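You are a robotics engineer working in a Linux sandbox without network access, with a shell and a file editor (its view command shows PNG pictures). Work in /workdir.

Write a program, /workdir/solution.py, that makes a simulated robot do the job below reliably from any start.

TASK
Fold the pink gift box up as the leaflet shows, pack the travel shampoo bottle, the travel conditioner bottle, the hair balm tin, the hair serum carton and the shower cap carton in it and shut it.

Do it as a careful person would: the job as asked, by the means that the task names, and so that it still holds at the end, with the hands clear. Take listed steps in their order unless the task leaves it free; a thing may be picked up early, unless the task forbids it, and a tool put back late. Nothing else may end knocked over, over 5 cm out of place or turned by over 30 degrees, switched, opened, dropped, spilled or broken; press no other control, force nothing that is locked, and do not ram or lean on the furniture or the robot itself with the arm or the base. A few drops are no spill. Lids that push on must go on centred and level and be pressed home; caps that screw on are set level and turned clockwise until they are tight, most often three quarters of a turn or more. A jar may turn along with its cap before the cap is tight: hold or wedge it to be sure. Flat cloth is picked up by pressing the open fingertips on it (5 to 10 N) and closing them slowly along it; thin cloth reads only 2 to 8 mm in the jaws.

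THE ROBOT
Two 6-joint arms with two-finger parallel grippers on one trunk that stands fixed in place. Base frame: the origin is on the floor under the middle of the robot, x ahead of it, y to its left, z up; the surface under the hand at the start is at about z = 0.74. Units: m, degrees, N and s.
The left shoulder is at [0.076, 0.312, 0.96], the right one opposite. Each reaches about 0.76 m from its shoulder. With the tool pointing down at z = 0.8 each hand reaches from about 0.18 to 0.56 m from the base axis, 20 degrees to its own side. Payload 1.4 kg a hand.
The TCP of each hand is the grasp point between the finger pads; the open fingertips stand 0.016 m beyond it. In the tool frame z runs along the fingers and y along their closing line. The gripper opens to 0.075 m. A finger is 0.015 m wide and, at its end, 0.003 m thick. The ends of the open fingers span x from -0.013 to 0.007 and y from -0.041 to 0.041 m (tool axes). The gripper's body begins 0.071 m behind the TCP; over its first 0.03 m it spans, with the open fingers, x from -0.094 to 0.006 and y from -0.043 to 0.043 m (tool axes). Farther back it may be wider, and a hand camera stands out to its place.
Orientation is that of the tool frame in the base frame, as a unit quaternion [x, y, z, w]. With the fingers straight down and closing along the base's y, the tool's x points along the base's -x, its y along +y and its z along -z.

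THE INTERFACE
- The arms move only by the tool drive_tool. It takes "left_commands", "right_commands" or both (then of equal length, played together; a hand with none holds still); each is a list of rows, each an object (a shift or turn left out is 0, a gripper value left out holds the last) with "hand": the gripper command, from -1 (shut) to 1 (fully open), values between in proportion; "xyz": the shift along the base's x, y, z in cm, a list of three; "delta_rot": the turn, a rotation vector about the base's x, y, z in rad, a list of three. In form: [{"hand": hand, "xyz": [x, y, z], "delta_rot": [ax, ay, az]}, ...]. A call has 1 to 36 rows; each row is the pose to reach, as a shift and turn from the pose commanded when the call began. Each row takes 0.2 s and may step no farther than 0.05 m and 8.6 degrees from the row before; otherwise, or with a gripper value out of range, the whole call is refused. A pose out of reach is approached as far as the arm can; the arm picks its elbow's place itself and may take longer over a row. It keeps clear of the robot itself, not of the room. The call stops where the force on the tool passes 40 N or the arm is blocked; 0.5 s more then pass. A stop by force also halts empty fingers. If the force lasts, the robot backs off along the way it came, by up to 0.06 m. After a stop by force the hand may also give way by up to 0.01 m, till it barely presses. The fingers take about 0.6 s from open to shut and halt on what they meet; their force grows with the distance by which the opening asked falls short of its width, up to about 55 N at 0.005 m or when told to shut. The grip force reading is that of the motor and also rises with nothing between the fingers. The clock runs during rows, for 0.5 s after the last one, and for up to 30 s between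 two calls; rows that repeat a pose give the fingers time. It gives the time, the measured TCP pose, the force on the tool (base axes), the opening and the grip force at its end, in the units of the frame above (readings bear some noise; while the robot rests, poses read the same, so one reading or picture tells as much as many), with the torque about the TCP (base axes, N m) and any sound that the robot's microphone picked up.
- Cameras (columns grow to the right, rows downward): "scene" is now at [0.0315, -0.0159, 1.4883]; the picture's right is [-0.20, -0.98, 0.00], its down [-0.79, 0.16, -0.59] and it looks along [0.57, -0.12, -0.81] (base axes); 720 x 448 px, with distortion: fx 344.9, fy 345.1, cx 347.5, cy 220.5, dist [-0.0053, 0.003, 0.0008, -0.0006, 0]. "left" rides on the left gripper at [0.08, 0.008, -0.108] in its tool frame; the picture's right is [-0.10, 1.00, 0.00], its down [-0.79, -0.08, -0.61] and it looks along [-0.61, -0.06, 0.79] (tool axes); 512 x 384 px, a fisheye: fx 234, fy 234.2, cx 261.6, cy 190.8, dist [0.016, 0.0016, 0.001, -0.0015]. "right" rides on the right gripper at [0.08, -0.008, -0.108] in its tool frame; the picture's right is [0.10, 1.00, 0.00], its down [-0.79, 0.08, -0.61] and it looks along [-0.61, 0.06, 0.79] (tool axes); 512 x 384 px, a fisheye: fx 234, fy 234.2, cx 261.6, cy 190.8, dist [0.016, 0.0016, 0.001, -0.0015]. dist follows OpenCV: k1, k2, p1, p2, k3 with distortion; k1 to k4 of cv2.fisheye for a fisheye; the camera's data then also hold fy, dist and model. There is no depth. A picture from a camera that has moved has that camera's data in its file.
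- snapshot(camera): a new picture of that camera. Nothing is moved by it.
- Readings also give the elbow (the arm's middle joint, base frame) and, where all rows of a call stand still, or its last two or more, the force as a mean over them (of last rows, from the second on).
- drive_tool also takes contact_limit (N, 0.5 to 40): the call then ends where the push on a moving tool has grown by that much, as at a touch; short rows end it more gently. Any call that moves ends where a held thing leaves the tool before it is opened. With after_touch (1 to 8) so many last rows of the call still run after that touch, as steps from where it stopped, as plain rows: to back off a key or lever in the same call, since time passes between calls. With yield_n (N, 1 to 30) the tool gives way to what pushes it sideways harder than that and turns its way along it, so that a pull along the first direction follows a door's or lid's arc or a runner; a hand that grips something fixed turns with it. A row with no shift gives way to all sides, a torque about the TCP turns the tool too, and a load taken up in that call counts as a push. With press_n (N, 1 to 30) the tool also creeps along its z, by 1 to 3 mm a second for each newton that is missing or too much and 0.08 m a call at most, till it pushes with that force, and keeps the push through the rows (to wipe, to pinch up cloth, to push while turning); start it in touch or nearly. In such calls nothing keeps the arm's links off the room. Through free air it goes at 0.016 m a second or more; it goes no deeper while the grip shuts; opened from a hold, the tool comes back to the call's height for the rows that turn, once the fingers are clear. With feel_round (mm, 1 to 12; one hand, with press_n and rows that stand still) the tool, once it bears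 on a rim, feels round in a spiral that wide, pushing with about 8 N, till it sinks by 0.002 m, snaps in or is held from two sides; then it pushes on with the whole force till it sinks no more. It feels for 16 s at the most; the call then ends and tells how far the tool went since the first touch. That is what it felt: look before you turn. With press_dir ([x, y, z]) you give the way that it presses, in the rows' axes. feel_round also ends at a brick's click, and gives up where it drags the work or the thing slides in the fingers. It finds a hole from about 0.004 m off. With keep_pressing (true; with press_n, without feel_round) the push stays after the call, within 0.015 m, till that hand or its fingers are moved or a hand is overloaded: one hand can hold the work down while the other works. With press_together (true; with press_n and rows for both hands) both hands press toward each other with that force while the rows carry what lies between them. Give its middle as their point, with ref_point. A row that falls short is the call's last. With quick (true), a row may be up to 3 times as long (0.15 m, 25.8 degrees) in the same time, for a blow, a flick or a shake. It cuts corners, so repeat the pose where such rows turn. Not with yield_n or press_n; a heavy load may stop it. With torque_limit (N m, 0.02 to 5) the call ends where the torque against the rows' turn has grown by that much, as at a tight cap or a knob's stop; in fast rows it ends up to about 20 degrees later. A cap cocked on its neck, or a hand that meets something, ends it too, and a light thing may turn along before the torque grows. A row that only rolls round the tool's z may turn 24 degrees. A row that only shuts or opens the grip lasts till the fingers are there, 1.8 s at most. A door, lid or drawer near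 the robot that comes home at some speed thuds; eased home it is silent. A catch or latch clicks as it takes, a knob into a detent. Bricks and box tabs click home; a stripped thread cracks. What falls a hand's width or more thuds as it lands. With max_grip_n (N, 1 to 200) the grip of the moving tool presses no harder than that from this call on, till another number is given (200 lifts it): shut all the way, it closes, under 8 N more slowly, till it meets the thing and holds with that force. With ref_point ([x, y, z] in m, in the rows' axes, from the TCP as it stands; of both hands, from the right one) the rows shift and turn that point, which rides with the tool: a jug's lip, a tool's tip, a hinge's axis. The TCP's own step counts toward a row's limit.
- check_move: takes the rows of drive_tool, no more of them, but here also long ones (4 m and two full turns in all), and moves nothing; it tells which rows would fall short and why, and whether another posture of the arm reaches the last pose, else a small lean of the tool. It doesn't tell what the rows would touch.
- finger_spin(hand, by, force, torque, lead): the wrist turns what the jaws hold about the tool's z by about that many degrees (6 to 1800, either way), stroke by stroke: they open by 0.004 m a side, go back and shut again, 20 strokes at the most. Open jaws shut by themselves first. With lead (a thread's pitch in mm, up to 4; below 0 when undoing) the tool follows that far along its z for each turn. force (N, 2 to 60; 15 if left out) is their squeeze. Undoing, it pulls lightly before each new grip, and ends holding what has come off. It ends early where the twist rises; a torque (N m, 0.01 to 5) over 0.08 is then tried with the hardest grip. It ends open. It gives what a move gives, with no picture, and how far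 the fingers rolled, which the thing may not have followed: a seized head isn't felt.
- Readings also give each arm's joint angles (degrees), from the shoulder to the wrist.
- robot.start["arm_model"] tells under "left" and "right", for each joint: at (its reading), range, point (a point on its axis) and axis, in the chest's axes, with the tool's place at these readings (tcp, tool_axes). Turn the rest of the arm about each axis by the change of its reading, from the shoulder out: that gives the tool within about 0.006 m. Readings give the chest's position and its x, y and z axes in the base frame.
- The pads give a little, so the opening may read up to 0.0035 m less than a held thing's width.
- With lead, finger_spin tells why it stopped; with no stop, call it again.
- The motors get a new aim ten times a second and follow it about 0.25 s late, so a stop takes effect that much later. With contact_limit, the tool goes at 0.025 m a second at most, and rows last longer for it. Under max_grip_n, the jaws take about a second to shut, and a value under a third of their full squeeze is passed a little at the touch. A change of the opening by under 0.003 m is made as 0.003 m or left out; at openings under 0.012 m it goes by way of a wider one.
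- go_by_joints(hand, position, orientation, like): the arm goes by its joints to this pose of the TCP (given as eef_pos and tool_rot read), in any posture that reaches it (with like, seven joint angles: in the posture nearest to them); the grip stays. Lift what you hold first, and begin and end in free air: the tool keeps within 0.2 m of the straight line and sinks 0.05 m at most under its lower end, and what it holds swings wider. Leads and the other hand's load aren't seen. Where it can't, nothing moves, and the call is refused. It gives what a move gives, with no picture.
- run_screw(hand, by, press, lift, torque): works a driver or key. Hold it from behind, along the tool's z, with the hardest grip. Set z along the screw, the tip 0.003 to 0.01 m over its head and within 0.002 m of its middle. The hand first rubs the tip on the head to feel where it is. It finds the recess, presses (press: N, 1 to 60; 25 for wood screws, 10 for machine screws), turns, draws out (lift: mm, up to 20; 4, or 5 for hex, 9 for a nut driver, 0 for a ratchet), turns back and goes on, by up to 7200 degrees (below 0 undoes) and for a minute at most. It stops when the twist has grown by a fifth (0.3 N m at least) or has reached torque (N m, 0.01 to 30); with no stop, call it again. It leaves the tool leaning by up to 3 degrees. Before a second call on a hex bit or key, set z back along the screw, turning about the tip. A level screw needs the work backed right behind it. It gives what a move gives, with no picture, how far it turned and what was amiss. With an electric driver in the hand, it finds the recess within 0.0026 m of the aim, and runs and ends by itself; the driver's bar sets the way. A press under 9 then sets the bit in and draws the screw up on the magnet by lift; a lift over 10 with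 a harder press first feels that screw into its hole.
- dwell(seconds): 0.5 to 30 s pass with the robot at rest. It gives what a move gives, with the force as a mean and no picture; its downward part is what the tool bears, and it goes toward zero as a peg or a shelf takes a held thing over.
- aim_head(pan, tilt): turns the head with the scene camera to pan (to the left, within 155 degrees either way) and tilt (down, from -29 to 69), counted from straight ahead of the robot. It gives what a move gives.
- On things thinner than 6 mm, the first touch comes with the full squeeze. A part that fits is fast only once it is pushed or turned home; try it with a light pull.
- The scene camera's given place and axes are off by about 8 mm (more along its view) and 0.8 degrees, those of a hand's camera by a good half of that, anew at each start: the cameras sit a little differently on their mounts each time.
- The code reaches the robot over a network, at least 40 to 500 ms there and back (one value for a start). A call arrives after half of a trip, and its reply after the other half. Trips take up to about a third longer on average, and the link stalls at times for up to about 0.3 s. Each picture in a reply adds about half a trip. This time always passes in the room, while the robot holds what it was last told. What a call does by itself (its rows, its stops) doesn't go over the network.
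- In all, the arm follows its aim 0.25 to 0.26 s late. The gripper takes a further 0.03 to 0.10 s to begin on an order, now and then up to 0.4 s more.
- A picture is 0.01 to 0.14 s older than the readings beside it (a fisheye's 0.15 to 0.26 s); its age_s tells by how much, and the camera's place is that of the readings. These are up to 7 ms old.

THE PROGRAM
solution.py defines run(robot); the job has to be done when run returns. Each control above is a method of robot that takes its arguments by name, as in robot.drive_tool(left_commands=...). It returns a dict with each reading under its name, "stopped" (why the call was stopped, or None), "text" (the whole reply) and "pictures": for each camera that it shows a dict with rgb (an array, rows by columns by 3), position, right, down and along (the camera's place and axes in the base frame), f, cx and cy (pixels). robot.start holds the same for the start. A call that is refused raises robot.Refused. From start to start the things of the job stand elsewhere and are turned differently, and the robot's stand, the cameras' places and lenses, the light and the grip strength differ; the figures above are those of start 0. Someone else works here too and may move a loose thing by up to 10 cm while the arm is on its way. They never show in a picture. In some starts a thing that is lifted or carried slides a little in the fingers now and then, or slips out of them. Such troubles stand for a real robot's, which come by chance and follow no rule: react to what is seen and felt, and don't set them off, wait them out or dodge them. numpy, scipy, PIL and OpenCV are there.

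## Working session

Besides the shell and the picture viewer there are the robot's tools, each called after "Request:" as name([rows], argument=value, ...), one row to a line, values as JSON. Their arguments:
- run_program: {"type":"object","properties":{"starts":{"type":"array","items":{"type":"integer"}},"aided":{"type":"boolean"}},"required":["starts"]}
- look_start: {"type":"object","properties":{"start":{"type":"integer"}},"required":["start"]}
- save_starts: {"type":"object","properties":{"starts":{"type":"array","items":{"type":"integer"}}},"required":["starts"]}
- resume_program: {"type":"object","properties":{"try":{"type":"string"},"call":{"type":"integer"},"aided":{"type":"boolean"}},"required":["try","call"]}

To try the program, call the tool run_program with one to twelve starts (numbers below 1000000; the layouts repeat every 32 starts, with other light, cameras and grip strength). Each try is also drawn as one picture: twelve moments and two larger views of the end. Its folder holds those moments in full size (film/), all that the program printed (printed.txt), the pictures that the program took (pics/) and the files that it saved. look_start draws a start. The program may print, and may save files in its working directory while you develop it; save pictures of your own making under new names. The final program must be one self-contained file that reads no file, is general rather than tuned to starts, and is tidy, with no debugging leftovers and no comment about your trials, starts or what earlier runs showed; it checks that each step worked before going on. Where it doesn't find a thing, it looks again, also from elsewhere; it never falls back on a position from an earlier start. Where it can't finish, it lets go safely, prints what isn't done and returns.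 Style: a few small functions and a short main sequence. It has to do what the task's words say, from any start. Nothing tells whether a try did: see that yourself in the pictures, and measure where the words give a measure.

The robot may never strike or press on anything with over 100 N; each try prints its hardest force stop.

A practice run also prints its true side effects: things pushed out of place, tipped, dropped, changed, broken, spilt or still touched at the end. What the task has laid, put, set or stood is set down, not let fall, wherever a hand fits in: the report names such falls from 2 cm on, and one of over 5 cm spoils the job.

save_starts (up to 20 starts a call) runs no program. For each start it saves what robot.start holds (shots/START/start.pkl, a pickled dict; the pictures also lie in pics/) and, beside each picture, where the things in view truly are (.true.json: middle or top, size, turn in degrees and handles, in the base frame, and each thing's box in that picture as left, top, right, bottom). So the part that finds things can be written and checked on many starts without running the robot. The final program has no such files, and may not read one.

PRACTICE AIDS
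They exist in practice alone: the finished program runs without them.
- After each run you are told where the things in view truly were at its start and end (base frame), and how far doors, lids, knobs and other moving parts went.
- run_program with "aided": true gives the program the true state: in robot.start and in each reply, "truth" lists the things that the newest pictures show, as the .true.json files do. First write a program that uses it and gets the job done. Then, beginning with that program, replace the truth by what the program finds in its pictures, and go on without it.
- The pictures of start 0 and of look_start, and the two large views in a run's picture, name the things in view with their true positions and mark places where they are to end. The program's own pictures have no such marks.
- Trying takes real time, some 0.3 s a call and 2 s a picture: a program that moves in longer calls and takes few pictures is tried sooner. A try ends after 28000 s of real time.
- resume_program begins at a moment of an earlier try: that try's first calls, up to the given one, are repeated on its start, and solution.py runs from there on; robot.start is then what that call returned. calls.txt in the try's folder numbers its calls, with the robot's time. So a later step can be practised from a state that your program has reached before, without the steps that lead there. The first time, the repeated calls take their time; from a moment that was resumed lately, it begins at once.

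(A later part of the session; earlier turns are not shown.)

```bash
cd /workdir; cat src/a_model.py src/c_rig.py
```

```text
"""Fold the pink gift box, pack the five toiletries in it and shut it.

Lengths are in m, angles in degrees, forces in N. The box's frame has its origin on the table under the
middle of the box's floor, +y toward the front wall and +x toward the side that is far from the robot.
"""
import itertools
import re
from collections import namedtuple
from functools import partial

import cv2
import numpy as np
from scipy.ndimage import gaussian_filter1d, map_coordinates
from scipy.optimize import least_squares
from scipy.spatial.transform import Rotation

TABLE = .74


class Stuck(Exception):
    """A step could not be done."""


# ---------------------------------------------------------------- geometry

def V(*values):
    return np.array(values, float)


X, Y, Z = np.eye(3)
NONE = np.zeros(3)
norm = np.linalg.norm


def sin(a):
    return np.sin(np.radians(a))


def cos(a):
    return np.cos(np.radians(a))


def heading(d):
    return np.degrees(np.arctan2(d[1], d[0]))


def wrap(a, period=360):
    return (a + period / 2) % period - period / 2


def turn(rotvec):
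    return cv2.Rodrigues(np.radians(rotvec))[0]


def Rx(a):
    return turn(X * a)


def Ry(a):
    return turn(Y * a)


def Rz(a):
    return turn(Z * a)


def rotvec(R):
    return Rotation.from_matrix(R).as_rotvec(degrees=True)


def down(azimuth, lean_x=0, lean_y=0):
    """Tool axes: fingers down, the camera's side toward the azimuth, the top leaning toward +x and +y."""
    return Rx(-lean_y) @ Ry(lean_x) @ Rz(azimuth) @ Rx(180)


# ---------------------------------------------------------------- the arms

SIDE = {'left': 1, 'right': -1}
OTHER = {'left': 'right', 'right': 'left'}
LIMITS = V((-148, 173), (-88, 118), (14, 175), (-88, 88), (2, 178), (-118, 118))
STIFFNESS = V(80, 80, 80, 10, 10, 10)           # of the joints, N m / rad
TIP = V(0, 0, .016)                             # the fingertips' middle, from the TCP
REACH = V(.044, 0, .1822)                       # the same point, from the last joint
OPEN = .075


def foot(side):
    return V(.06, .3 * side, .96)


def forward(side, q):
    """Fingertip, tool axes, and a point and the axis of each joint of an ideal arm."""
    H = Rz(-side * q[0])
    shoulder = foot(side) + .02 * H[:, 0]
    elbow = shoulder + .264 * H @ Ry(q[1])[:, 2]
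    wrist = elbow + .2523 * H @ Ry(q[1] + q[2] - 13.76)[:, 2]
    C = H @ Ry(q[1] + q[2] + q[3])
    hand = wrist + .074 * C[:, 2]
    R = C @ Rx(-side * (q[4] - 90)) @ Rz(-side * q[5])
    axes = V(-side * Z, H[:, 1], H[:, 1], H[:, 1], -side * C[:, 0], -side * R[:, 2])
    return hand + R @ REACH, R, V(foot(side), shoulder, elbow, wrist, hand, hand), axes


def inverse(side, tip, R):
    """Joint angles of an ideal arm; out of reach, the elbow is straight."""
    d = tip - R @ REACH - foot(side)
    M = Rz(-heading(d)) @ R
    pitch = heading((M[2, 2], M[0, 2])) % 360
    out, up = norm(d[:2]) - .02 - .074 * sin(pitch), d[2] - .074 * cos(pitch)
    bend = np.degrees(np.arccos(np.clip((out ** 2 + up ** 2 - .13335) / .13321, -1, 1)))
    lift = heading((up, out)) - heading((.264 + .2523 * cos(bend), .2523 * sin(bend)))
    return V(-side * heading(d), lift, bend + 13.76, pitch - lift - bend - 13.76,
             90 + side * np.degrees(np.arcsin(np.clip(M[1, 2], -1, 1))), -side * heading((M[1, 1], M[1, 0])))


def slack(side, q, errors):
    """How far the joints stand from their readings: fixed offsets, and sag under the arm's weight."""
    _, R, points, axes = forward(side, q)
    masses = V(points[2], points[3], points[4] + .08 * R[:, 2])
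    weights = V((17, 21, 10), (0, 21, 10), (0, 0, 10), (0, 0, 7))
    load = [np.cross(w @ (masses - p), -Z) @ a for w, p, a in zip(weights, points[1:5], axes[1:5])]
    return errors[:6] + np.r_[0, errors[12:16] * (load - V(9, 4.7, 0, 0)), 0]


def true_pose(side, q, errors):
    """Fingertip and tool axes at these readings, given the joints' slack and the arm's skewed mounting."""
    tip, R = forward(side, q + slack(side, q, errors))[:2]
    Q = turn(errors[6:9])
    return foot(side) + Q @ (tip - foot(side)) + errors[9:12] / 1000, Q @ R


def joints_for(side, tip, R, errors, wrench=np.zeros(6)):
    """The joint angles to ask for so that the soft arm rests at this pose while it exerts the wrench."""
    Q = turn(errors[6:9]).T
    q = inverse(side, foot(side) + Q @ (tip - foot(side) - errors[9:12] / 1000), Q @ R)
    points, axes = forward(side, q)[2:]
    torque = ((np.cross(tip - points, wrench[:3]) + wrench[3:]) * axes).sum(1)
    return q - slack(side, q - errors[:6], errors) + np.degrees(torque / STIFFNESS)


# ---------------------------------------------------------------- the things

HALF = .0014                                    # half the card's thickness
SIDE_X, SIDE_HIGH, EAR_Y = .0915, .0495, .0833  # creases of the blank
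FRONT_Y, BACK_Y, WING_X = .0867, -.0866, .0873
WALL, LID, FLAP = .049, .1629, .0395            # lengths of panels
NAME = {-1: 'near', 1: 'far'}


def rectangle(x0, x1, y0, y1):
    return [(x0, y0), (x1, y0), (x1, y1), (x0, y1)]


def rim(corners, step=.006):
    """Points round a polygon."""
    corners = V(*corners)
    return np.concatenate([np.linspace(a, b, int(norm(b - a) / step) + 1, endpoint=False)
                           for a, b in zip(corners, np.roll(corners, -1, 0))])


def blank():
    """Each panel of the flat blank: its parent, a point of its crease, the way it extends, and its rim."""
    panels = {
        'floor': (None, NONE, Y, rectangle(-SIDE_X, SIDE_X, BACK_Y, FRONT_Y)),
        'front': ('floor', FRONT_Y * Y, Y, rectangle(-SIDE_X, SIDE_X, FRONT_Y, .1357)),
        'top': ('front', .1357 * Y, Y, rectangle(-.088, .088, .1357, .1425)),
        'inner': ('top', .1425 * Y, Y, [(-.087, .1425), (.087, .1425), (.087, .189), (.07, .191), (.035, .191),
                                        (.03, .189), (-.03, .189), (-.035, .191), (-.07, .191), (-.087, .189)]),
        'back': ('floor', BACK_Y * Y, -Y, rectangle(-SIDE_X, SIDE_X, -.1356, BACK_Y)),
        'lid': ('back', -.1356 * Y, -Y, rectangle(-WING_X, WING_X, -.2985, -.1356)),
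        'flap': ('lid', -.2985 * Y, -Y, [(.081, -.2985), (.07, -.338), (-.07, -.338), (-.081, -.2985)])}
    for s, n in NAME.items():
        for name, parent, at, way, corners in (
                ('side', 'floor', s * SIDE_X * X, s * X, rectangle(SIDE_X, .141, -EAR_Y, EAR_Y)),
                ('front ear', n + ' side', EAR_Y * Y, Y,
                 [(.0945, EAR_Y), (.139, EAR_Y), (.139, .125), (.13, .142), (.0945, .142)]),
                ('back ear', n + ' side', -EAR_Y * Y, -Y,
                 [(.0945, -EAR_Y), (.139, -EAR_Y), (.139, -.121), (.128, -.138), (.0945, -.138)]),
                ('wing', 'lid', s * WING_X * X, s * X,
                 [(WING_X, -.141), (.105, -.15), (.119, -.166), (.128, -.186), (.128, -.274), (WING_X, -.287)])):
            panels[f'{n} {name}'] = parent, at, way, [(s * x, y) for x, y in corners]
    return {name: (*p[:3], rim([(x, y, 0) for x, y in p[3]])) for name, p in panels.items()}


PANELS = blank()


def box_shape(pose, folds):
    """The box as slabs, each a rim and half its thickness; pose is x, y and yaw on the table."""
    frames = {None: (Rz(pose[2]), V(*pose[:2], TABLE + HALF))}
    for name, (parent, at, way, _) in PANELS.items():
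        R, p = frames[parent]
        Q = turn(V(way[1], -way[0], 0) * folds.get(name, 0))
        frames[name] = R @ Q, p + R @ (at - Q @ at)
    return [(PANELS[n][3] @ frames[n][0].T + frames[n][1], HALF * frames[n][0][:, 2]) for n in PANELS]


def centred(length, width):
    return rectangle(-length / 2, length / 2, -width / 2, width / 2)


Item = namedtuple('Item', 'colour paint length width body labels place')
BOTTLE = (.09, .036, rectangle(-.045, .028, -.018, .018),
          [rectangle(-.036, .02, -.012, .012), rectangle(.03, .045, -.012, .012)])
TOP = TABLE + .02                               # of the items
ITEMS = {   # paint: colour in percent of the table's; place: where it goes in the box, lying along x
    'travel shampoo bottle': Item('purple', (70, 55, 105), *BOTTLE, (.028, -.044)),
    'travel conditioner bottle': Item('orange', (115, 88, 58), *BOTTLE, (.028, .001)),
    'hair serum carton': Item('green', (45, 70, 55), .078, .026, centred(.078, .026), [centred(.068, .019)],
                              (.035, .043)),
    'shower cap carton': Item('blue', (60, 80, 115), .06, .042, centred(.06, .042), [centred(.05, .036)],
                              (-.044, .036)),
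    'hair balm tin': Item('white', (98, 104, 116), .051, .051,
                          [(.0255 * cos(a), .0255 * sin(a)) for a in range(0, 360, 10)], [centred(.038, .032)],
                          (-.049, -.034))}


def finger_shape():
    """The open fingers as their camera sees them, in tool axes from the fingertips."""
    high = np.arange(0, .041, .002)
    thick = np.interp(high, (0, .01, .02, .03, .04), (.0031, .005, .0066, .0091, .0137))
    outer = np.c_[.006 + 0 * high, OPEN / 2 + thick, -high]
    inner = np.c_[-.0063 - .867 * high, OPEN / 2 + .0377 * high, -high]
    return [(np.r_[outer[::-1], [(.006, OPEN / 2 + .001, .0003)], inner] * (1, s, 1), NONE) for s in (1, -1)]


# ---------------------------------------------------------------- moving

Waypoint = namedtuple('Waypoint', 'tip axes grip force torque')
WORLD = V(0, 0, 0)                              # a frame on the table, like the box's: x, y and yaw
PLATFORM = V(.19, 0, .89)                       # the upper front edge of what the arms stand on
PARK = {hand: V(.26, .5 * side, .21) for hand, side in SIDE.items()}


def at(tip=None, axes=None, grip=None, force=NONE, torque=NONE):
    """A waypoint: fingertip, tool axes, opening, and what the hand exerts there. None keeps the last."""
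    return Waypoint(tip, axes, grip, V(*force), V(*torque))


def shifted(waypoint, by, **changes):
    return waypoint._replace(tip=waypoint.tip + by, **changes)


def placed(frame):
    return V(*frame[:2], TABLE), Rz(frame[2])


class Arm:
    """One arm: its calibration, the pose that it aims at, and the pose that it was told for that."""

    def __init__(self, hand):
        self.side, self.errors, self.sightings = SIDE[hand], np.zeros(22), []
        self.aim, self.told, self.upset = None, None, True

    def command(self, tip, R, wrench):
        q = joints_for(self.side, tip, R, self.errors, wrench)
        return forward(self.side, np.clip(q, LIMITS[:, 0] + (1, 1, 6, 1, 1, 1), LIMITS[:, 1] - 1))[:2]

    def reaches(self, tip, R):
        """Whether the joints have some room at this pose, and the camera is clear of the robot's platform."""
        q = joints_for(self.side, tip, R, self.errors)
        clear = norm(np.maximum(tip + R @ (.09, 0, -.135) - PLATFORM, 0)[::2]) > .045
        return clear and np.all((q > LIMITS[:, 0] + (8, 8, 24, 6, 8, 8)) & (q < LIMITS[:, 1] - 6))

    def between(self, a, b, t):
        """The aim at the share t of the way from a to b; wide turns go the way the joints do."""
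        swing = rotvec(b[1] @ a[1].T)
        qa, qb = [joints_for(self.side, *end[:2], self.errors) for end in (a, b)]
        R = turn(t * swing) @ a[1] if abs(qb - qa).max() < 70 else true_pose(
            self.side, qa + t * (qb - qa), self.errors)[1]
        return a[0] + t * (b[0] - a[0]), R, a[2] + t * (b[2] - a[2])

    def camera(self, q, errors=None):
        """The hand camera's place and axes at these joint readings; without any, on the tool."""
        errors = self.errors if errors is None else errors
        tip, R = (NONE, np.eye(3)) if q is None else true_pose(self.side, q, errors)
        axes = Rz(self.side * 5.6) @ Ry(-37.7) @ Rz(90)
        return tip + R @ (V(.0798, .0079 * self.side, -.1238) + errors[16:19] / 1000), R @ turn(errors[19:]) @ axes


class Rig:
    """The robot, with what is known of its arms, its scene camera and the box."""

    def __init__(self, robot):
        self.robot, self.reply, self.clicks = robot, dict(robot.start), 0
        self.arms = {hand: Arm(hand) for hand in SIDE}
        self.box, self.folds, self.scene, self.held, self.packed = WORLD, {}, None, None, set()
        self.stay()

    def call(self, control, **arguments):
        reply = getattr(self.robot, control)(**arguments)
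        self.reply.update(reply)
        self.clicks += sum(line.count('click') for line in reply['text'].split('\n') if 'heard' in line)
        return reply

    def reading(self, hand):
        R = Rotation.from_quat(self.reply[hand + '_tool_rot']).as_matrix()
        return self.reply[hand + '_eef_pos'] + R @ TIP, R

    def stay(self):
        """Take the poses at which the hands stand for their aims."""
        for hand, arm in self.arms.items():
            arm.told, arm.upset = self.reading(hand), True
            arm.aim = (*true_pose(arm.side, inverse(arm.side, *arm.told), arm.errors), np.zeros(6))

    def pose(self, hand, frame=None):
        """Where the fingertips are, and the tool's axes, in a frame (the box's if none is given)."""
        origin, Q = placed(self.box if frame is None else frame)
        tip, R = true_pose(SIDE[hand], inverse(SIDE[hand], *self.reading(hand)), self.arms[hand].errors)
        return Q.T @ (tip - origin), Q.T @ R

    def lag(self, hand):
        """How far the fingertips are from their aim, in the box's axes."""
        origin, Q = placed(self.box)
        return self.pose(hand)[0] - Q.T @ (self.arms[hand].aim[0] - origin)

    def opening(self, hand):
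        return self.reply[hand + '_opening']

    def move(self, frame=None, step=.04, swing=8, hold=0, max_grip_n=None, **paths):
        """Take one or both hands through their waypoints. False if they were stopped on the way."""
        origin, Q = placed(self.box if frame is None else frame)
        legs, aims = [], {hand: self.arms[hand].aim for hand in paths}
        for i in range(max(map(len, paths.values()))):
            points = {hand: path[min(i, len(path) - 1)] for hand, path in paths.items()}
            aims = {hand: (aims[hand][0] if w.tip is None else origin + Q @ w.tip,
                           aims[hand][1] if w.axes is None else Q @ w.axes,
                           np.r_[Q @ w.force, Q @ w.torque]) for hand, w in points.items()}
            legs.append((aims, {hand: w.grip for hand, w in points.items()}))
        for _ in range(4):
            rows = [(i, row, grips) for i, (aims, grips) in enumerate(legs) for row in self.rows(aims, step, swing)]
            stopped = self.play(rows + rows[-1:] * hold, {'max_grip_n': max_grip_n} if max_grip_n else {})
            if stopped is None:
                return True
            held = {hand: self.arms[hand].aim for hand in SIDE if self.arms[hand].aim[2].any()}
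            self.stay()
            if max_grip_n or 'left the tool' not in (self.reply['stopped'] or ''):
                break
            legs = [({**held, **aims}, grips) for aims, grips in legs[stopped:]]
        return False

    def rows(self, aims, step, swing):
        """The poses to tell the arms on the way to new aims, in steps that they accept."""
        arms = {hand: self.arms[hand] for hand in aims}
        count = max(max(norm(aims[h][0] - arm.aim[0]) / step, norm(rotvec(aims[h][1] @ arm.aim[1].T)) / swing,
                        norm(arm.command(*aims[h])[0] - arm.command(*arm.aim)[0]) / step / 2)
                    for h, arm in arms.items())
        count = max(1, int(np.ceil(count - 1e-6)))
        way = {h: [arm.command(*arm.between(arm.aim, aims[h], t)) for t in np.linspace(0, 1, count + 1)[1:]]
               for h, arm in arms.items()}
        for hand, arm in arms.items():
            arm.aim = aims[hand]
        return [dict(zip(way, poses)) for poses in zip(*way.values())]

    def play(self, rows, options):
        """Send the rows. Gives the number of the leg in which a call was stopped, else None."""
        sent = [(0, {hand: self.arms[hand].told for hand in rows[0][1]}, {})]
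        for leg, poses, grips in rows:
            last = sent[-1][1]
            turns = {h: rotvec(R @ last[h][1].T) for h, (_, R) in poses.items()}
            parts = 1 + int(max(max(norm(poses[h][0] - last[h][0]) / .046, norm(turns[h]) / 8.4) for h in poses))
            sent += [(leg, {h: (last[h][0] + t * (poses[h][0] - last[h][0]), turn(t * turns[h]) @ last[h][1])
                            for h in poses}, grips) for t in np.linspace(0, 1, parts + 1)[1:]]
        for batch in (sent[i:i + 36] for i in range(1, len(sent), 36)):
            commands = {hand + '_commands': [self.row(hand, *poses[hand], grips.get(hand)) for _, poses, grips in batch]
                        for hand in batch[0][1]}
            reply = self.call('drive_tool', **commands, **options)
            if reply['stopped'] or 'short' in reply['text']:
                row = re.search(r'row (\d+)', reply['stopped'] or '')
                return batch[min(int(row[1]), len(batch)) - 1 if row else -1][0]
            for hand, pose in batch[-1][1].items():
                self.arms[hand].told = pose
        return None

    def row(self, hand, tip, R, grip):
        tip0, R0 = self.arms[hand].told
        row = {'xyz': list(100 * (tip - tip0 - (R - R0) @ TIP)), 'delta_rot': list(np.radians(rotvec(R @ R0.T)))}
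        return row if grip is None else {**row, 'hand': float(np.clip(2 * grip / OPEN - 1, -1, 1))}

    def set_grip(self, hand, opening, force=None):
        """Open or shut a hand in place."""
        wrench = placed(self.box)[1].T @ self.arms[hand].aim[2].reshape(2, 3).T
        self.move(**{hand: [at(None, None, opening, *wrench.T)]}, hold=1, max_grip_n=force)

    def settle(self, hand):
        """In free air, tell a hand its pose outright, which clears any offset that a stop has left."""
        arm = self.arms[hand]
        tip, R = arm.command(*arm.aim)
        try:
            self.call('go_by_joints', hand=hand, position=list(tip - R @ TIP),
                      orientation=list(Rotation.from_matrix(R).as_quat()))
            arm.told, arm.upset = (tip, R), False
        except self.robot.Refused:
            self.stay()

    def leaning(self, hand, tip, axes):
        """These tool axes, leant toward the arm's foot as little as lets it reach the tip (table frame)."""
        inward = foot(SIDE[hand]) - tip
        leans = sorted(range(-20, 61, 4), key=abs)
        tilts = [turn(np.cross(Z, inward) / norm(inward[:2]) * lean) @ axes for lean in leans]
        return next((R for R in tilts if self.arms[hand].reaches(tip + TABLE * Z, R)), axes)

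    def travel(self, hand, to, frame=None, clear=.1, hold=0):
        """Go to a waypoint, at least this high on the way."""
        origin, Q = placed(self.box if frame is None else frame)
        here, R = self.pose(hand, WORLD)
        tip, axes = origin - TABLE * Z + Q @ to.tip, Q @ to.axes
        way = [at(V(*p[:2], clear), self.leaning(hand, V(*p[:2], clear), M), grip)
               for p, M, grip in ((here, R, None), (tip, axes, to.grip)) if p[2] < clear - .02]
        return self.move(WORLD, hold=hold, **{hand: way + [at(tip, axes, to.grip)]})

    def withdraw(self, hand, by=.06 * Z, grip=None):
        """Stop pushing and move off from wherever the fingertips have got to."""
        here, R = self.pose(hand)
        self.move(step=.02, **{hand: [at(here, R, grip), at(here + by / 5), at(here + by)]})

    def park(self, hand, clear=.1):
        """Take a hand out of the way and out of the scene camera's view of the table."""
        if norm(self.pose(hand, WORLD)[0] - PARK[hand]) > .04:
            axes = self.leaning(hand, PARK[hand], down(180 + 30 * SIDE[hand]))
            self.travel(hand, at(PARK[hand], axes, OPEN), WORLD, clear)
            if self.arms[hand].upset:
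                self.settle(hand)

    def readings_of(self, hand, picture):
        """The joint readings at which a hand's picture was taken."""
        (place, axes), (offset, mount) = camera_pose(picture), self.arms[hand].camera(None, np.zeros(22))
        R = Rotation.from_matrix(axes @ mount.T).as_matrix()
        return inverse(SIDE[hand], place - R @ offset, R)

    def view(self, camera='scene'):
        picture = self.call('snapshot', camera=camera)['pictures'][camera]
        if camera == 'scene':
            return View(picture, self.scene)
        return View(picture, self.arms[camera].camera(self.readings_of(camera, picture)))


# ---------------------------------------------------------------- calibrating the arms on the flat blank

LIKELY = np.r_[np.zeros(14), .8, 1, np.zeros(6)]
DOUBT = np.r_[[2.2] * 6, 1, 1, .1, [10] * 3, .2, .3, .5, 1, [4] * 3, [.5] * 3]


def weight(fit, lever, play):
    """Whitening for a camera pose: the fit's own doubt, plus play (m, degrees) at a lever's end."""
    G = np.block([[np.eye(3), np.cross(np.eye(3), lever).T * np.radians(1)], [np.zeros((3, 3)), np.eye(3)]])
    doubt = 4 * np.linalg.inv(fit.information + np.diag(np.repeat((100, .01), 3)))
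    return np.linalg.inv(np.linalg.cholesky(doubt + G @ np.diag(np.repeat(play, 3) ** 2) @ G.T))


def solve_errors(arm):
    """The arm's errors that agree best with all that its camera has seen."""
    def misfit(x):
        parts = [x]
        for q, place, axes, W in arm.sightings:
            p, R = arm.camera(q, LIKELY + x * DOUBT)
            r = W @ np.r_[p - place, rotvec(R @ axes.T)]
            parts.append(r / (1 + r @ r / 30) ** .4)
        return np.concatenate(parts)

    arm.errors = LIKELY + DOUBT * least_squares(misfit, (arm.errors - LIKELY) / DOUBT, max_nfev=8).x


def sight(rig, hand, play):
    """Learn from one picture of the blank, and at first of the fingers too. True if the blank was made out."""
    arm, view = rig.arms[hand], rig.view(hand)
    q = rig.readings_of(hand, view.lens)
    fit = refit_camera(view, box_cues(view), box_shape(rig.box, {}), (.02, 3), (40, 25, 12, 6, 3, 3))
    if fit.count > 60:
        arm.sightings.append((q, view.place, view.axes, weight(fit, view.place - rig.arms[hand].aim[0], play)))
    if len(arm.sightings) < 7:
        view.place, view.axes = arm.camera(None)
        cues = -view.light, view.kind['dark'], view.kind['bright']
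        fingers = refit_camera(view, cues, finger_shape(), (.008, .25), (20, 12, 6, 3, 3))
        if fingers.count > 50:
            arm.sightings.append((None, view.place, view.axes, weight(fingers, view.place, (.0005, 1))))
    solve_errors(arm)
    arm.aim = (*true_pose(arm.side, inverse(arm.side, *arm.told), arm.errors), np.zeros(6))
    return fit.count > 60


def survey(rig):
    """Find the flat blank with both hands out of the way, and correct the scene camera's pose by it."""
    for _ in range(3):
        for hand in SIDE:
            rig.park(hand)
        view = rig.view()
        pose = find_blank(view)
        if pose is not None:
            refit_camera(view, box_cues(view), box_shape(pose, {}), (.008, .8), (4, 3, 2))
            rig.box, rig.scene = pose, (view.place, view.axes)
            return view
    raise Stuck('the flat box is not in view')


def calibrate(rig, hand, poses, play):
    """Look at the blank from several poses; again if it was moved meanwhile or seldom made out."""
    arm = rig.arms[hand]
    for _ in range(3):
        before, box, seen = list(arm.sightings), rig.box, 0
        for tip, axes in poses(rig, hand):
            rig.travel(hand, at(tip, rig.leaning(hand, tip, axes), OPEN), WORLD, clear=.05, hold=1)
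            seen += sight(rig, hand, play)
        survey(rig)
        if seen >= 3 and norm((rig.box - box) * (1, 1, .004)) < .005:
            return
        arm.sightings = before
    raise Stuck(f'the {hand} arm could not be calibrated')


def recentre(rig):
    """A shift that both arms share is mostly the scene camera's own: take it out of everything."""
    shift = .6 * np.mean([arm.errors[9:12] for arm in rig.arms.values()], 0) * (1, 1, 0) / 1000
    rig.box, rig.scene = rig.box - shift, (rig.scene[0] - shift, rig.scene[1])
    for arm in rig.arms.values():
        arm.errors[9:12] -= 1000 * shift
        arm.aim = (arm.aim[0] - shift, *arm.aim[1:])
        arm.sightings = [(q, place - shift * (q is not None), *rest) for q, place, *rest in arm.sightings]


def round_about(rig, hand):
    """High poses that look at the blank wherever it lies."""
    middle = rig.box[:2] + Rz(rig.box[2])[:2, :2] @ (0, -.07)
    if hand == 'left':
        spots = [(.3, .02, .16, 20), (.42, -.02, .12, -20), (.52, .04, .14, 0), (.48, .2, .16, 15), (.3, .22, .17, -10)]
    else:
        spots = [(*(np.minimum(middle, (.48, 1)) + d[:2]), *d[2:]) for d in (
            (-.12, -.03, .16, 0), (-.06, .12, .12, 10), (.02, .05, .14, 40), (-.04, -.12, .12, -10))]
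    for x, y, z, aside in spots:
        home = heading(foot(SIDE[hand])[:2] - (x, y))
        away = (x, y) - middle
        azimuth = home + np.clip(wrap(heading(away) + aside - home), -85, 85)
        yield V(max(x, .3), y, z), down(azimuth, *(away * 35))


def as_at_work(rig, hand):
    """Poses over the blank like those in which a hand will work on it."""
    origin, Q = placed(rig.box)
    for x, y, z, *posture in {
        'left': [(-.03, .06, .09, 180, -12, 0), (-.09, .07, .08, 235, 8, 18), (.05, .08, .1, 225, -27, 22),
                 (0, .16, .07, 180, 0, 22), (0, .08, .13, 140, -15, 10), (-.02, .17, .09, 100, 0, 15),
                 (-.11, .06, .07, 90, 0, 5)],
        'right': [(0, -.2, .08, 180, 0, 35), (-.02, -.3, .07, 180, 0, -35), (-.09, -.08, .08, 270, 0, -20),
                  (.08, -.12, .08, 270, 0, 0), (.08, -.02, .15, 290, -10, -25), (.03, -.08, .17, 180, -15, -35),
                  (-.08, -.11, .07, 125, 5, 0), (.06, -.05, .1, 90, 0, -20), (.1, -.05, .07, 90, 5, 0)]}[hand]:
        yield origin - TABLE * Z + Q @ (x, y, z), Q @ down(*posture)
```

```bash
cd /workdir; cat src/b_see.py src/d_items.py
```

```text
# ---------------------------------------------------------------- seeing

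HUES = {'pink': (-35, 33), 'purple': (42, 85), 'blue': (115, 160), 'green': (195, 250), 'orange': (275, 322)}


class View:
    """A picture with its camera's pose, sorted into kinds of pixels by their colour beside the table's."""

    def __init__(self, picture, pose=None):
        self.lens = picture
        self.place, self.axes = pose or camera_pose(picture)
        rgb = cv2.GaussianBlur(picture['rgb'].astype(np.float32), (0, 0), .6) + 4
        rgb /= self.table_colour(rgb)
        self.light = rgb.mean(2)
        red, blue = np.log(rgb[..., 0] / rgb[..., 1]), np.log(rgb[..., 2] / rgb[..., 1])
        hue, strength = heading((red + .06, blue - .14)), np.hypot(red + .06, blue - .14)
        self.kind = {name: ((hue - a) % 360 < b - a) & (strength > (.16 if name == 'pink' else .28))
                     & (self.light > .15) for name, (a, b) in HUES.items()}
        plain = np.hypot(red, blue) < .085
        self.kind.update(table=plain & (self.light > .42), dark=self.light < .52, bright=self.light > .52,
                         white=(strength < .085) & ~plain & (self.light > .85))
        self.rgb = rgb
        self.pinkness = rgb[..., 0] + rgb[..., 2] - 2 * rgb[..., 1]

    def table_colour(self, rgb):
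        seen = self.from_above(rgb, grid((.24, .6), (-.45, .3), .006), TABLE).reshape(-1, 3) + 1e-6
        red, blue = np.log(seen[:, 0] / seen[:, 1]), np.log(seen[:, 2] / seen[:, 1])
        beige = (seen.mean(1) > 80) & (red - blue > .13) & (abs(red - .05) < .15) & (blue < -.05)
        return np.median(seen[beige], 0) if beige.sum() > 30 else V(185, 172, 150)

    def pixels(self, points):
        x, y, z = ((points - self.place) @ self.axes).T
        k = self.lens['dist']
        if self.lens['model'] == 'fisheye':
            r = np.hypot(x, y) + 1e-12
            t = np.arctan2(r, z)
            u = np.stack([x, y]) * np.minimum(t, 1.6) * np.polyval([*k[::-1], 1], np.minimum(t, 1.2) ** 2) / r
        else:
            x, y = np.stack([x, y]) / np.maximum(z, .05)
            r2 = x * x + y * y
            u = np.stack([x, y]) * (1 + k[0] * r2 + k[1] * r2 ** 2 + 2 * k[2] * y + 2 * k[3] * x)
            u += np.stack([k[3] * r2, k[2] * r2])
        return u.T * (self.lens['f'], self.lens['fy']) + (self.lens['cx'], self.lens['cy'])

    def from_above(self, image, places, height):
        """The image as it falls on a level grid of places."""
        points = np.dstack([places, np.full(places.shape[:2], height)])
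        u = self.pixels(points.reshape(-1, 3)).reshape(places.shape).astype(np.float32)
        return cv2.remap(image.astype(np.float32), u, None, cv2.INTER_LINEAR)

    def cover(self, shape):
        """The pixels that the shape covers."""
        mask = np.zeros(self.light.shape, np.uint8)
        for points, half in shape:
            for level in (-1, 0, 1):
                cv2.fillPoly(mask, [np.int32(self.pixels(points + level * half) * 16)], 1, shift=4)
        return mask

    def match(self, shape):
        """Pink less table among the pixels that the shape covers."""
        inside = self.cover(shape) > 0
        return int(self.kind['pink'][inside].sum()) - int(self.kind['table'][inside].sum())


def camera_pose(picture):
    return V(*picture['position']), V(picture['right'], picture['down'], picture['along']).T


def grid(xs, ys, step):
    return np.dstack(np.meshgrid(np.arange(*xs, step), np.arange(*ys, step), indexing='ij'))


def sample(image, u, order=0):
    return map_coordinates(image, [u[..., 1], u[..., 0]], order=order)


def outline(view, shape):
    """For each rim point: its face on the shape's outline, its pixel, the way out, and if it is exposed."""
    parts = []
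    for points, half in shape:
        u = view.pixels(points)
        along = np.roll(u, -1, 0) - np.roll(u, 1, 0)
        out = np.c_[along[:, 1], -along[:, 0]] / (norm(along, axis=1)[:, None] + 1e-9)
        out *= np.sign((out * norm(along, axis=1)[:, None] * u).sum())
        face = np.sign(((view.pixels(points + half) - u) * out).sum(1))
        parts.append((face, view.pixels(points + face[:, None] * half), out))
    faces, u, out = zip(*parts)
    u, out = np.concatenate(u), np.concatenate(out)
    return faces, u, out, sample(view.cover(shape), u + 2.5 * out) == 0


def find_edges(u, out, reach, signal, inside, outside):
    """How far out from each pixel the signal drops between the two kinds of pixels; nan where it doesn't."""
    steps = np.arange(-reach - 3, reach + 3.01, .25)
    lines = u[:, None] + steps[:, None] * out[:, None]
    drop = -gaussian_filter1d(sample(signal, lines, 1), 3.5, 1, order=1)[:, 12:-12] * 4
    best = (drop * sample(inside, lines[:, :-24]) * sample(outside, lines[:, 24:])).argmax(1)
    around = np.take_along_axis(drop, np.clip(best[:, None] + (-1, 0, 1), 0, drop.shape[1] - 1), 1)
    peak = (around[:, 1] > np.maximum(around[:, 0], around[:, 2])) & (around[:, 1] > .025)
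    return np.where(peak, steps[12:-12][best], np.nan)


Fit = namedtuple('Fit', 'values information count')


def fit_outline(view, cues, shape_of, guess, spread, reaches):
    """The values, near the guess, at which the outline of shape_of(values) lies on the picture's edges."""
    spread, values = V(*spread), V(*guess)
    for reach in reaches:
        faces, u, out, exposed = outline(view, shape_of(values))
        gap = np.full(len(u), np.nan)
        gap[exposed] = find_edges(u[exposed], out[exposed], reach, *cues)
        found = np.isfinite(gap)
        moved = [np.concatenate([p + f[:, None] * h for f, (p, h) in zip(faces, shape_of(values + d))])
                 for d in np.diag(spread / 100)]
        J = 100 * V(*[((view.pixels(points) - u) * out).sum(1)[found] for points in moved]).T
        step, gap = 0 * values, gap[found]
        for scale in np.geomspace(reach, max(reach / 6, .6), 5):
            weighted = J.T / (1 + ((gap - J @ step) / scale) ** 2) ** 2 / max(1, scale) ** 2
            step = np.linalg.solve(weighted @ J + np.eye(len(step)), weighted @ gap - (values - guess) / spread)
        values = values + step * spread
    return Fit(values, weighted @ J / np.outer(spread, spread), (abs(gap - J @ step) < 1).sum())


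def box_cues(view):
    return view.pinkness, view.kind['pink'], view.kind['table']


def refit_camera(view, cues, shape, spread, reaches):
    """Correct the view's pose by a shape whose place is known. The fit's values are a shift and a turn."""
    place = view.place

    def seen(v):
        return [((points - place - v[:3]) @ turn(v[3:]) + place, half) for points, half in shape]

    fit = fit_outline(view, cues, seen, np.zeros(6), np.repeat(spread, 3), reaches)
    view.place, view.axes = place + fit.values[:3], turn(fit.values[3:]) @ view.axes
    return fit


def paint(layers, places):
    """A template on a grid of places from (outline, colour) layers, on a ground of the first colour."""
    step = places[1, 0, 0] - places[0, 0, 0]
    image = np.zeros((*places.shape[:2], len(layers[0][1])), np.uint8) + np.uint8(layers[0][1])
    for corners, colour in layers[1:]:
        corners = (V(*corners)[:, :2] - places[0, 0])[:, ::-1] / step
        cv2.fillPoly(image, [np.int32(corners * 16)], colour, shift=4)
    return np.float32(image)


def best_match(view, image, height, centre, reach, step, template_of, yaws, method):
    """Score, x, y and yaw of the level template that suits the image best, within reach of the centre."""
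    found = []
    for yaw in yaws:
        Q = Rz(yaw)[:2, :2]
        template, own = template_of(Q)
        places = grid(*[(own[0, 0, i] - reach, own[-1, -1, i] + reach) for i in (0, 1)], step)
        score = cv2.matchTemplate(view.from_above(image, places @ Q.T + centre, height), template, method)
        at = np.unravel_index(score.argmax(), score.shape)
        found.append((score[at], *(centre + Q @ (places[at] - own[0, 0])), yaw))
    return max(found)


def search_box(view, folds, near, yaws):
    """Score and rough pose of the box, folded so far, within 0.3 m of a pose."""
    own = grid((-.17, .17), (-.37, .21), .008)
    eye = Rz(-near[2]) @ (view.place - (*near[:2], 0))
    shadows = [eye + (points - eye) * (eye[2] - TABLE) / (eye[2] - points[:, 2:])
               for points, _ in box_shape(NONE, folds)]
    template = paint([(None, (0,))] + [(points, (1,)) for points in shadows], own)
    score, *pose = best_match(view, view.kind['pink'] * 1. - view.kind['table'], TABLE, near[:2], .3, .008,
                              lambda Q: (template, own), near[2] + yaws, cv2.TM_CCORR)
    return score, V(*pose)


def find_blank(view):
    """The flat blank's pose, or None."""
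    score, pose = search_box(view, {}, V(.45, -.15, 0), np.arange(-180, 180, 4))
    fit = fit_outline(view, box_cues(view), lambda v: box_shape(v, {}), pose, (.02, .02, 5), (10, 5, 3, 3))
    return fit.values if score > 450 and fit.count > 30 else None


def measure_box(view, pose, folds, names):
    """The pose of the partly folded box and the angles of the named panels, starting from what is believed."""
    def shape(v):
        return box_shape(v[:3], {**folds, **dict(zip(names, v[3:]))})

    def merit(v):
        return view.match(shape(v)) - abs(v - believed) @ np.r_[600, 600, 1, [.3] * len(names)]

    def refined(v):
        for i in range(3, len(v)):
            v = max([v] + [np.r_[v[:i], angle, v[i + 1:]] for angle in range(0, 130, 12)], key=merit)
        return fit_outline(view, box_cues(view), shape, v, (.01, .01, 3) + (8,) * len(names), (6, 4, 2, 2)).values

    believed = np.r_[pose, [folds.get(name, 0) for name in names]]
    elsewhere = np.r_[search_box(view, folds, pose, np.arange(-40, 41, 4))[1], believed[3:]]
    best = max(refined(believed), refined(elsewhere), key=merit)
    return best[:3], dict(zip(names, best[3:]))


def likely_spots(view, item, places, top):
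    """Up to three places with much of an item's colour."""
    def blurred(kind, size):
        return cv2.GaussianBlur(view.from_above(view.kind[kind], places, top), (0, 0), size / .003)

    score = blurred(item.colour, .013) - .015
    if item.colour == 'white':
        score += blurred('table', .035) + blurred('pink', .035) - blurred('white', .035) - .6
        score -= 8 * sum(blurred(colour, .012) for colour in HUES if colour != 'pink')
    peaks = (score > 0) & (score == cv2.dilate(score, np.ones((25, 25))))
    return places[peaks][np.argsort(-score[peaks])[:3]]


def match_item(view, item, spot, top):
    """Score, x, y and yaw of an item near this spot, its top at this height."""
    own = grid(*[(-size / 2 - .009, size / 2 + .01) for size in (item.length, item.width)], .0015)
    sides = (view.place[:2] - spot) / (view.place[2] - top + .02) * (.008 if item.colour == 'white' else .02)
    contrast = V((2, -2, 0), (0, -2, 2), (1 / 3, 1 / 3, 1 / 3)).T

    def template(Q):
        layers = [(V(*item.body) + k * sides @ Q, tuple(.7 * V(*item.paint))) for k in (1, .5)]
        layers += [(item.body, item.paint)] + [(corners, (120, 127, 143)) for corners in item.labels]
        return np.float32(cv2.GaussianBlur(paint([(None, (82, 82, 82))] + layers, own), (0, 0), 1) @ contrast), own

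    image, best = np.float32(view.rgb @ contrast), (0, *spot, 0)
    for reach, turns in ((.04, np.arange(0, 360, 12)), (.008, np.arange(-10, 11, 2))):
        best = best_match(view, image, top, V(*best[1:3]), reach, .0015, template, best[3] + turns,
                          cv2.TM_CCOEFF_NORMED)
    return best


def find_items(view, centre=(.5, .1), reach=.42, top=TOP):
    """The x, y and yaw of each item that is seen within reach of the centre."""
    places = centre + grid((-reach, reach), (-reach, reach), .003)
    matches = [(match_item(view, item, spot, top), name) for name, item in ITEMS.items()
               for spot in likely_spots(view, item, places, top)]
    found = {}
    for (score, *pose), name in sorted(matches, reverse=True):
        if (score > (.76 if ITEMS[name].colour == 'white' else .62) and name not in found
                and all(norm(other[:2] - pose[:2]) > .03 for other in found.values())):
            found[name] = V(*pose)
    return found




# ---------------------------------------------------------------- handling the items (left hand)

GRASP_HIGH, CARRY_HIGH, ITEM_GRIP = .009, .078, 25
TABLE_TOP = grid((.15, .85), (-.2, .55), .004)


def in_the_way(name, pose):
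    corners = V(*centred(ITEMS[name].length, ITEMS[name].width)) @ Rz(pose[2])[:2, :2].T + pose[:2]
    return any(x < .63 and y < .13 for x, y in corners)


def distance(places):
    return norm(places[..., :2] - foot(1)[:2], axis=-1)


def look_for(rig, names):
    """Where the items lie, and the table's bare places: from the scene camera, and if need be from the hand's."""
    rig.park('left')
    view = rig.view()
    found = find_items(view)
    bare = cv2.medianBlur(np.uint8(view.from_above(view.kind['table'], TABLE_TOP, TABLE + .01) > .5), 3)
    for x, y in ((.35, .28), (.5, .25), (.5, .05), (.33, .05)):
        if any(name not in found for name in names):
            tip = V(x, y, .17)
            axes = rig.leaning('left', tip, down(heading(foot(1) - tip)))
            rig.travel('left', at(tip, axes, OPEN), WORLD, hold=1)
            found = {**find_items(rig.view('left')), **found}
    return found, bare


def free_spot(name, bare):
    """A clear place on the table for an item, out of the box's way and in easy reach."""
    item, (x, y) = ITEMS[name], np.moveaxis(TABLE_TOP, 2, 0)
    for margins in ((.06, .035), (.04, .02), (.025, .01)):
        clear = cv2.erode(bare, np.ones(np.int32((V(item.width, item.length) + margins) / .004)), borderValue=0)
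        good = (clear > 0) & (x > .3) & (x < .53) & (y > .145 + item.length / 2) & (y < .4)
        if good.any():
            return V(*TABLE_TOP[good][(y + x / 2)[good].argmin()], -90)
    raise Stuck(f'there is no room to lay the {name} aside')


def drag_goal(name, pose, bare):
    """The place in easy reach to which an item can be slid by the shortest and clearest way."""
    own = norm(TABLE_TOP - pose[:2], axis=2) < ITEMS[name].length / 2 + .02
    room = cv2.distanceTransform(bare | own, cv2.DIST_L2, 3) * .004
    x, y = np.moveaxis(TABLE_TOP, 2, 0)
    goals = TABLE_TOP[(distance(TABLE_TOP) < .5) & (x > .34) & (y > 0) & (y < .33)]
    tight = np.maximum(.06 - sample(room, (np.linspace(pose[:2], goals, 12) - TABLE_TOP[0, 0])[..., ::-1] / .004), 0)
    return goals[(norm(goals - pose[:2], axis=1) + 4 * tight.mean(0) + 4 * tight[-1]).argmin()]


def grasp_axes(rig, name, pose):
    """Tool axes that take an item across its width, or None if it lies out of their reach."""
    tip, home = V(*pose[:2], TABLE + GRASP_HIGH), heading(foot(1)[:2] - pose[:2])
    along = home + (0 if ITEMS[name].colour == 'white' else wrap(pose[2] - home, 180))
    for lean, azimuth in itertools.product((0, 8, 16), (along, along - np.sign(along - home) * 180)):
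        R = Rz(azimuth) @ down(0, lean)
        if all(rig.arms['left'].reaches(tip + up * Z, R) for up in (0, CARRY_HIGH - GRASP_HIGH)):
            return R
    return None


def reaching(rig, spot, high, force=NONE):
    """The shut left hand over a spot, its camera to one side so that it can lean far."""
    axes = rig.leaning('left', V(*spot, .045), down(heading(foot(1)[:2] - spot) - 85))
    return at(V(*spot, high), axes, 0, force)


def slide_item(rig, name, pose, goal):
    """Slide an item toward the goal with the fingertips on its top. They creep, so they start at its far edge."""
    item, way = ITEMS[name], (goal - pose[:2]) / norm(goal - pose[:2])
    along, across = abs(Rz(-pose[2])[:2, :2] @ way) + 1e-6
    half = min(item.length / along * (.7 if len(item.labels) > 1 else 1), item.width / across, item.length) / 2
    behind = min((item.width / 2 if item.colour == 'white' else half) - .008, .722 - distance(pose))
    stroke = min(max(3.5 * (behind + half - .012), .03), 1.15 * norm(goal - pose[:2]))
    start = pose[:2] - behind * way
    rig.move(WORLD, step=.015, left=[reaching(rig, start, .04), reaching(rig, start, .028),
                                     reaching(rig, start, .02, -4 * Z)])
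    rig.move(WORLD, step=.01, left=[reaching(rig, start + d * way, .02, (*1.5 * way, -4))
                                    for d in np.linspace(0, stroke, 4)])
    rig.withdraw('left', .04 * Z)
    return pose + (*.85 * stroke * way, 0)


def holds(rig, name):
    return -.006 < rig.opening('left') - ITEMS[name].width < .004


def pick(rig, name, pose, bare):
    """Take an item and lift it. Gives how far the tool leans toward its camera, or None without the item."""
    goal = drag_goal(name, pose, bare)
    for _ in range(8):
        axes = grasp_axes(rig, name, pose)
        nearer = foot(1)[:2] + (pose[:2] - foot(1)[:2]) * min(1, .66 / distance(pose))
        over = reaching(rig, nearer, CARRY_HIGH) if axes is None else at(V(*pose[:2], CARRY_HIGH), axes, OPEN)
        rig.travel('left', over, WORLD, CARRY_HIGH, hold=1)
        last, pose = pose, find_items(rig.view('left'), pose[:2], .14).get(name)
        if pose is None:
            return None
        if norm(pose[:2] - last[:2]) < .025:
            if axes is not None:
                return grasp(rig, name, pose, Rz(wrap(pose[2] - last[2], 180) * (ITEMS[name].colour != 'white')) @ axes)
            pose = slide_item(rig, name, pose, goal)
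    return None


def grasp(rig, name, pose, axes):
    grip = min(ITEMS[name].width + .024, OPEN)
    rig.move(WORLD, left=[at(V(*pose[:2], high), axes, grip) for high in (.05, .03, GRASP_HIGH)], step=.02)
    rig.set_grip('left', 0, ITEM_GRIP)
    if holds(rig, name) and rig.move(WORLD, left=[at(V(*pose[:2], CARRY_HIGH))], step=.025, max_grip_n=ITEM_GRIP):
        if holds(rig, name):
            return -np.degrees(np.arcsin(axes[2, 0]))
    let_go(rig, name)
    return None


def let_go(rig, name, margin=.02):
    rig.set_grip('left', max(ITEMS[name].width, rig.opening('left')) + margin, 200)
    here = rig.pose('left', WORLD)[0]
    rig.move(WORLD, left=[at(V(*here[:2], max(here[2], CARRY_HIGH)))], step=.025)


def put(rig, name, frame, lean, floor=0, margin=.02):
    """Set the held item down along the frame's x, at its origin. False if it was lost on the way."""
    axes = down(180, -lean)
    for high, step in ((CARRY_HIGH + floor, .035), (floor + GRASP_HIGH, .015)):
        carried = rig.move(frame, left=[at(high * Z, axes)], step=step, max_grip_n=ITEM_GRIP) and holds(rig, name)
        if not carried:
            break
    let_go(rig, name, margin)
    return carried


def make_room(rig):
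    """Lay aside the items that lie where the box will be folded."""
    for _ in range(10):
        found, bare = look_for(rig, ITEMS)
        names = [name for name in found if in_the_way(name, found[name])]
        if not names:
            return True
        name = min(names, key=lambda name: distance(found[name]))
        spot = free_spot(name, bare)
        lean = pick(rig, name, found[name], bare)
        if lean is not None:
            put(rig, name, spot, lean)
    return False


def is_packed(rig, pose):
    return np.all(abs(Rz(-rig.box[2])[:2, :2] @ (pose[:2] - rig.box[:2])) < .08)


def pack(rig):
    """Put the items into the open box, the nearest first."""
    for _ in range(10):
        found, bare = look_for(rig, [name for name in ITEMS if name not in rig.packed])
        locate(rig)
        rig.packed = {name for name in ITEMS if (is_packed(rig, found[name]) if name in found else name in rig.packed)}
        names = [name for name in found if name not in rig.packed]
        if not names:
            return len(rig.packed) == len(ITEMS)
        name = min(names, key=lambda name: distance(found[name]))
        lean = pick(rig, name, found[name], bare)
        if lean is not None:
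            locate(rig)
            place = rig.box + Rz(rig.box[2]) @ (*ITEMS[name].place, 0)
            if put(rig, name, place, lean, 2 * HALF, .005):
                rig.packed.add(name)
    return False
```

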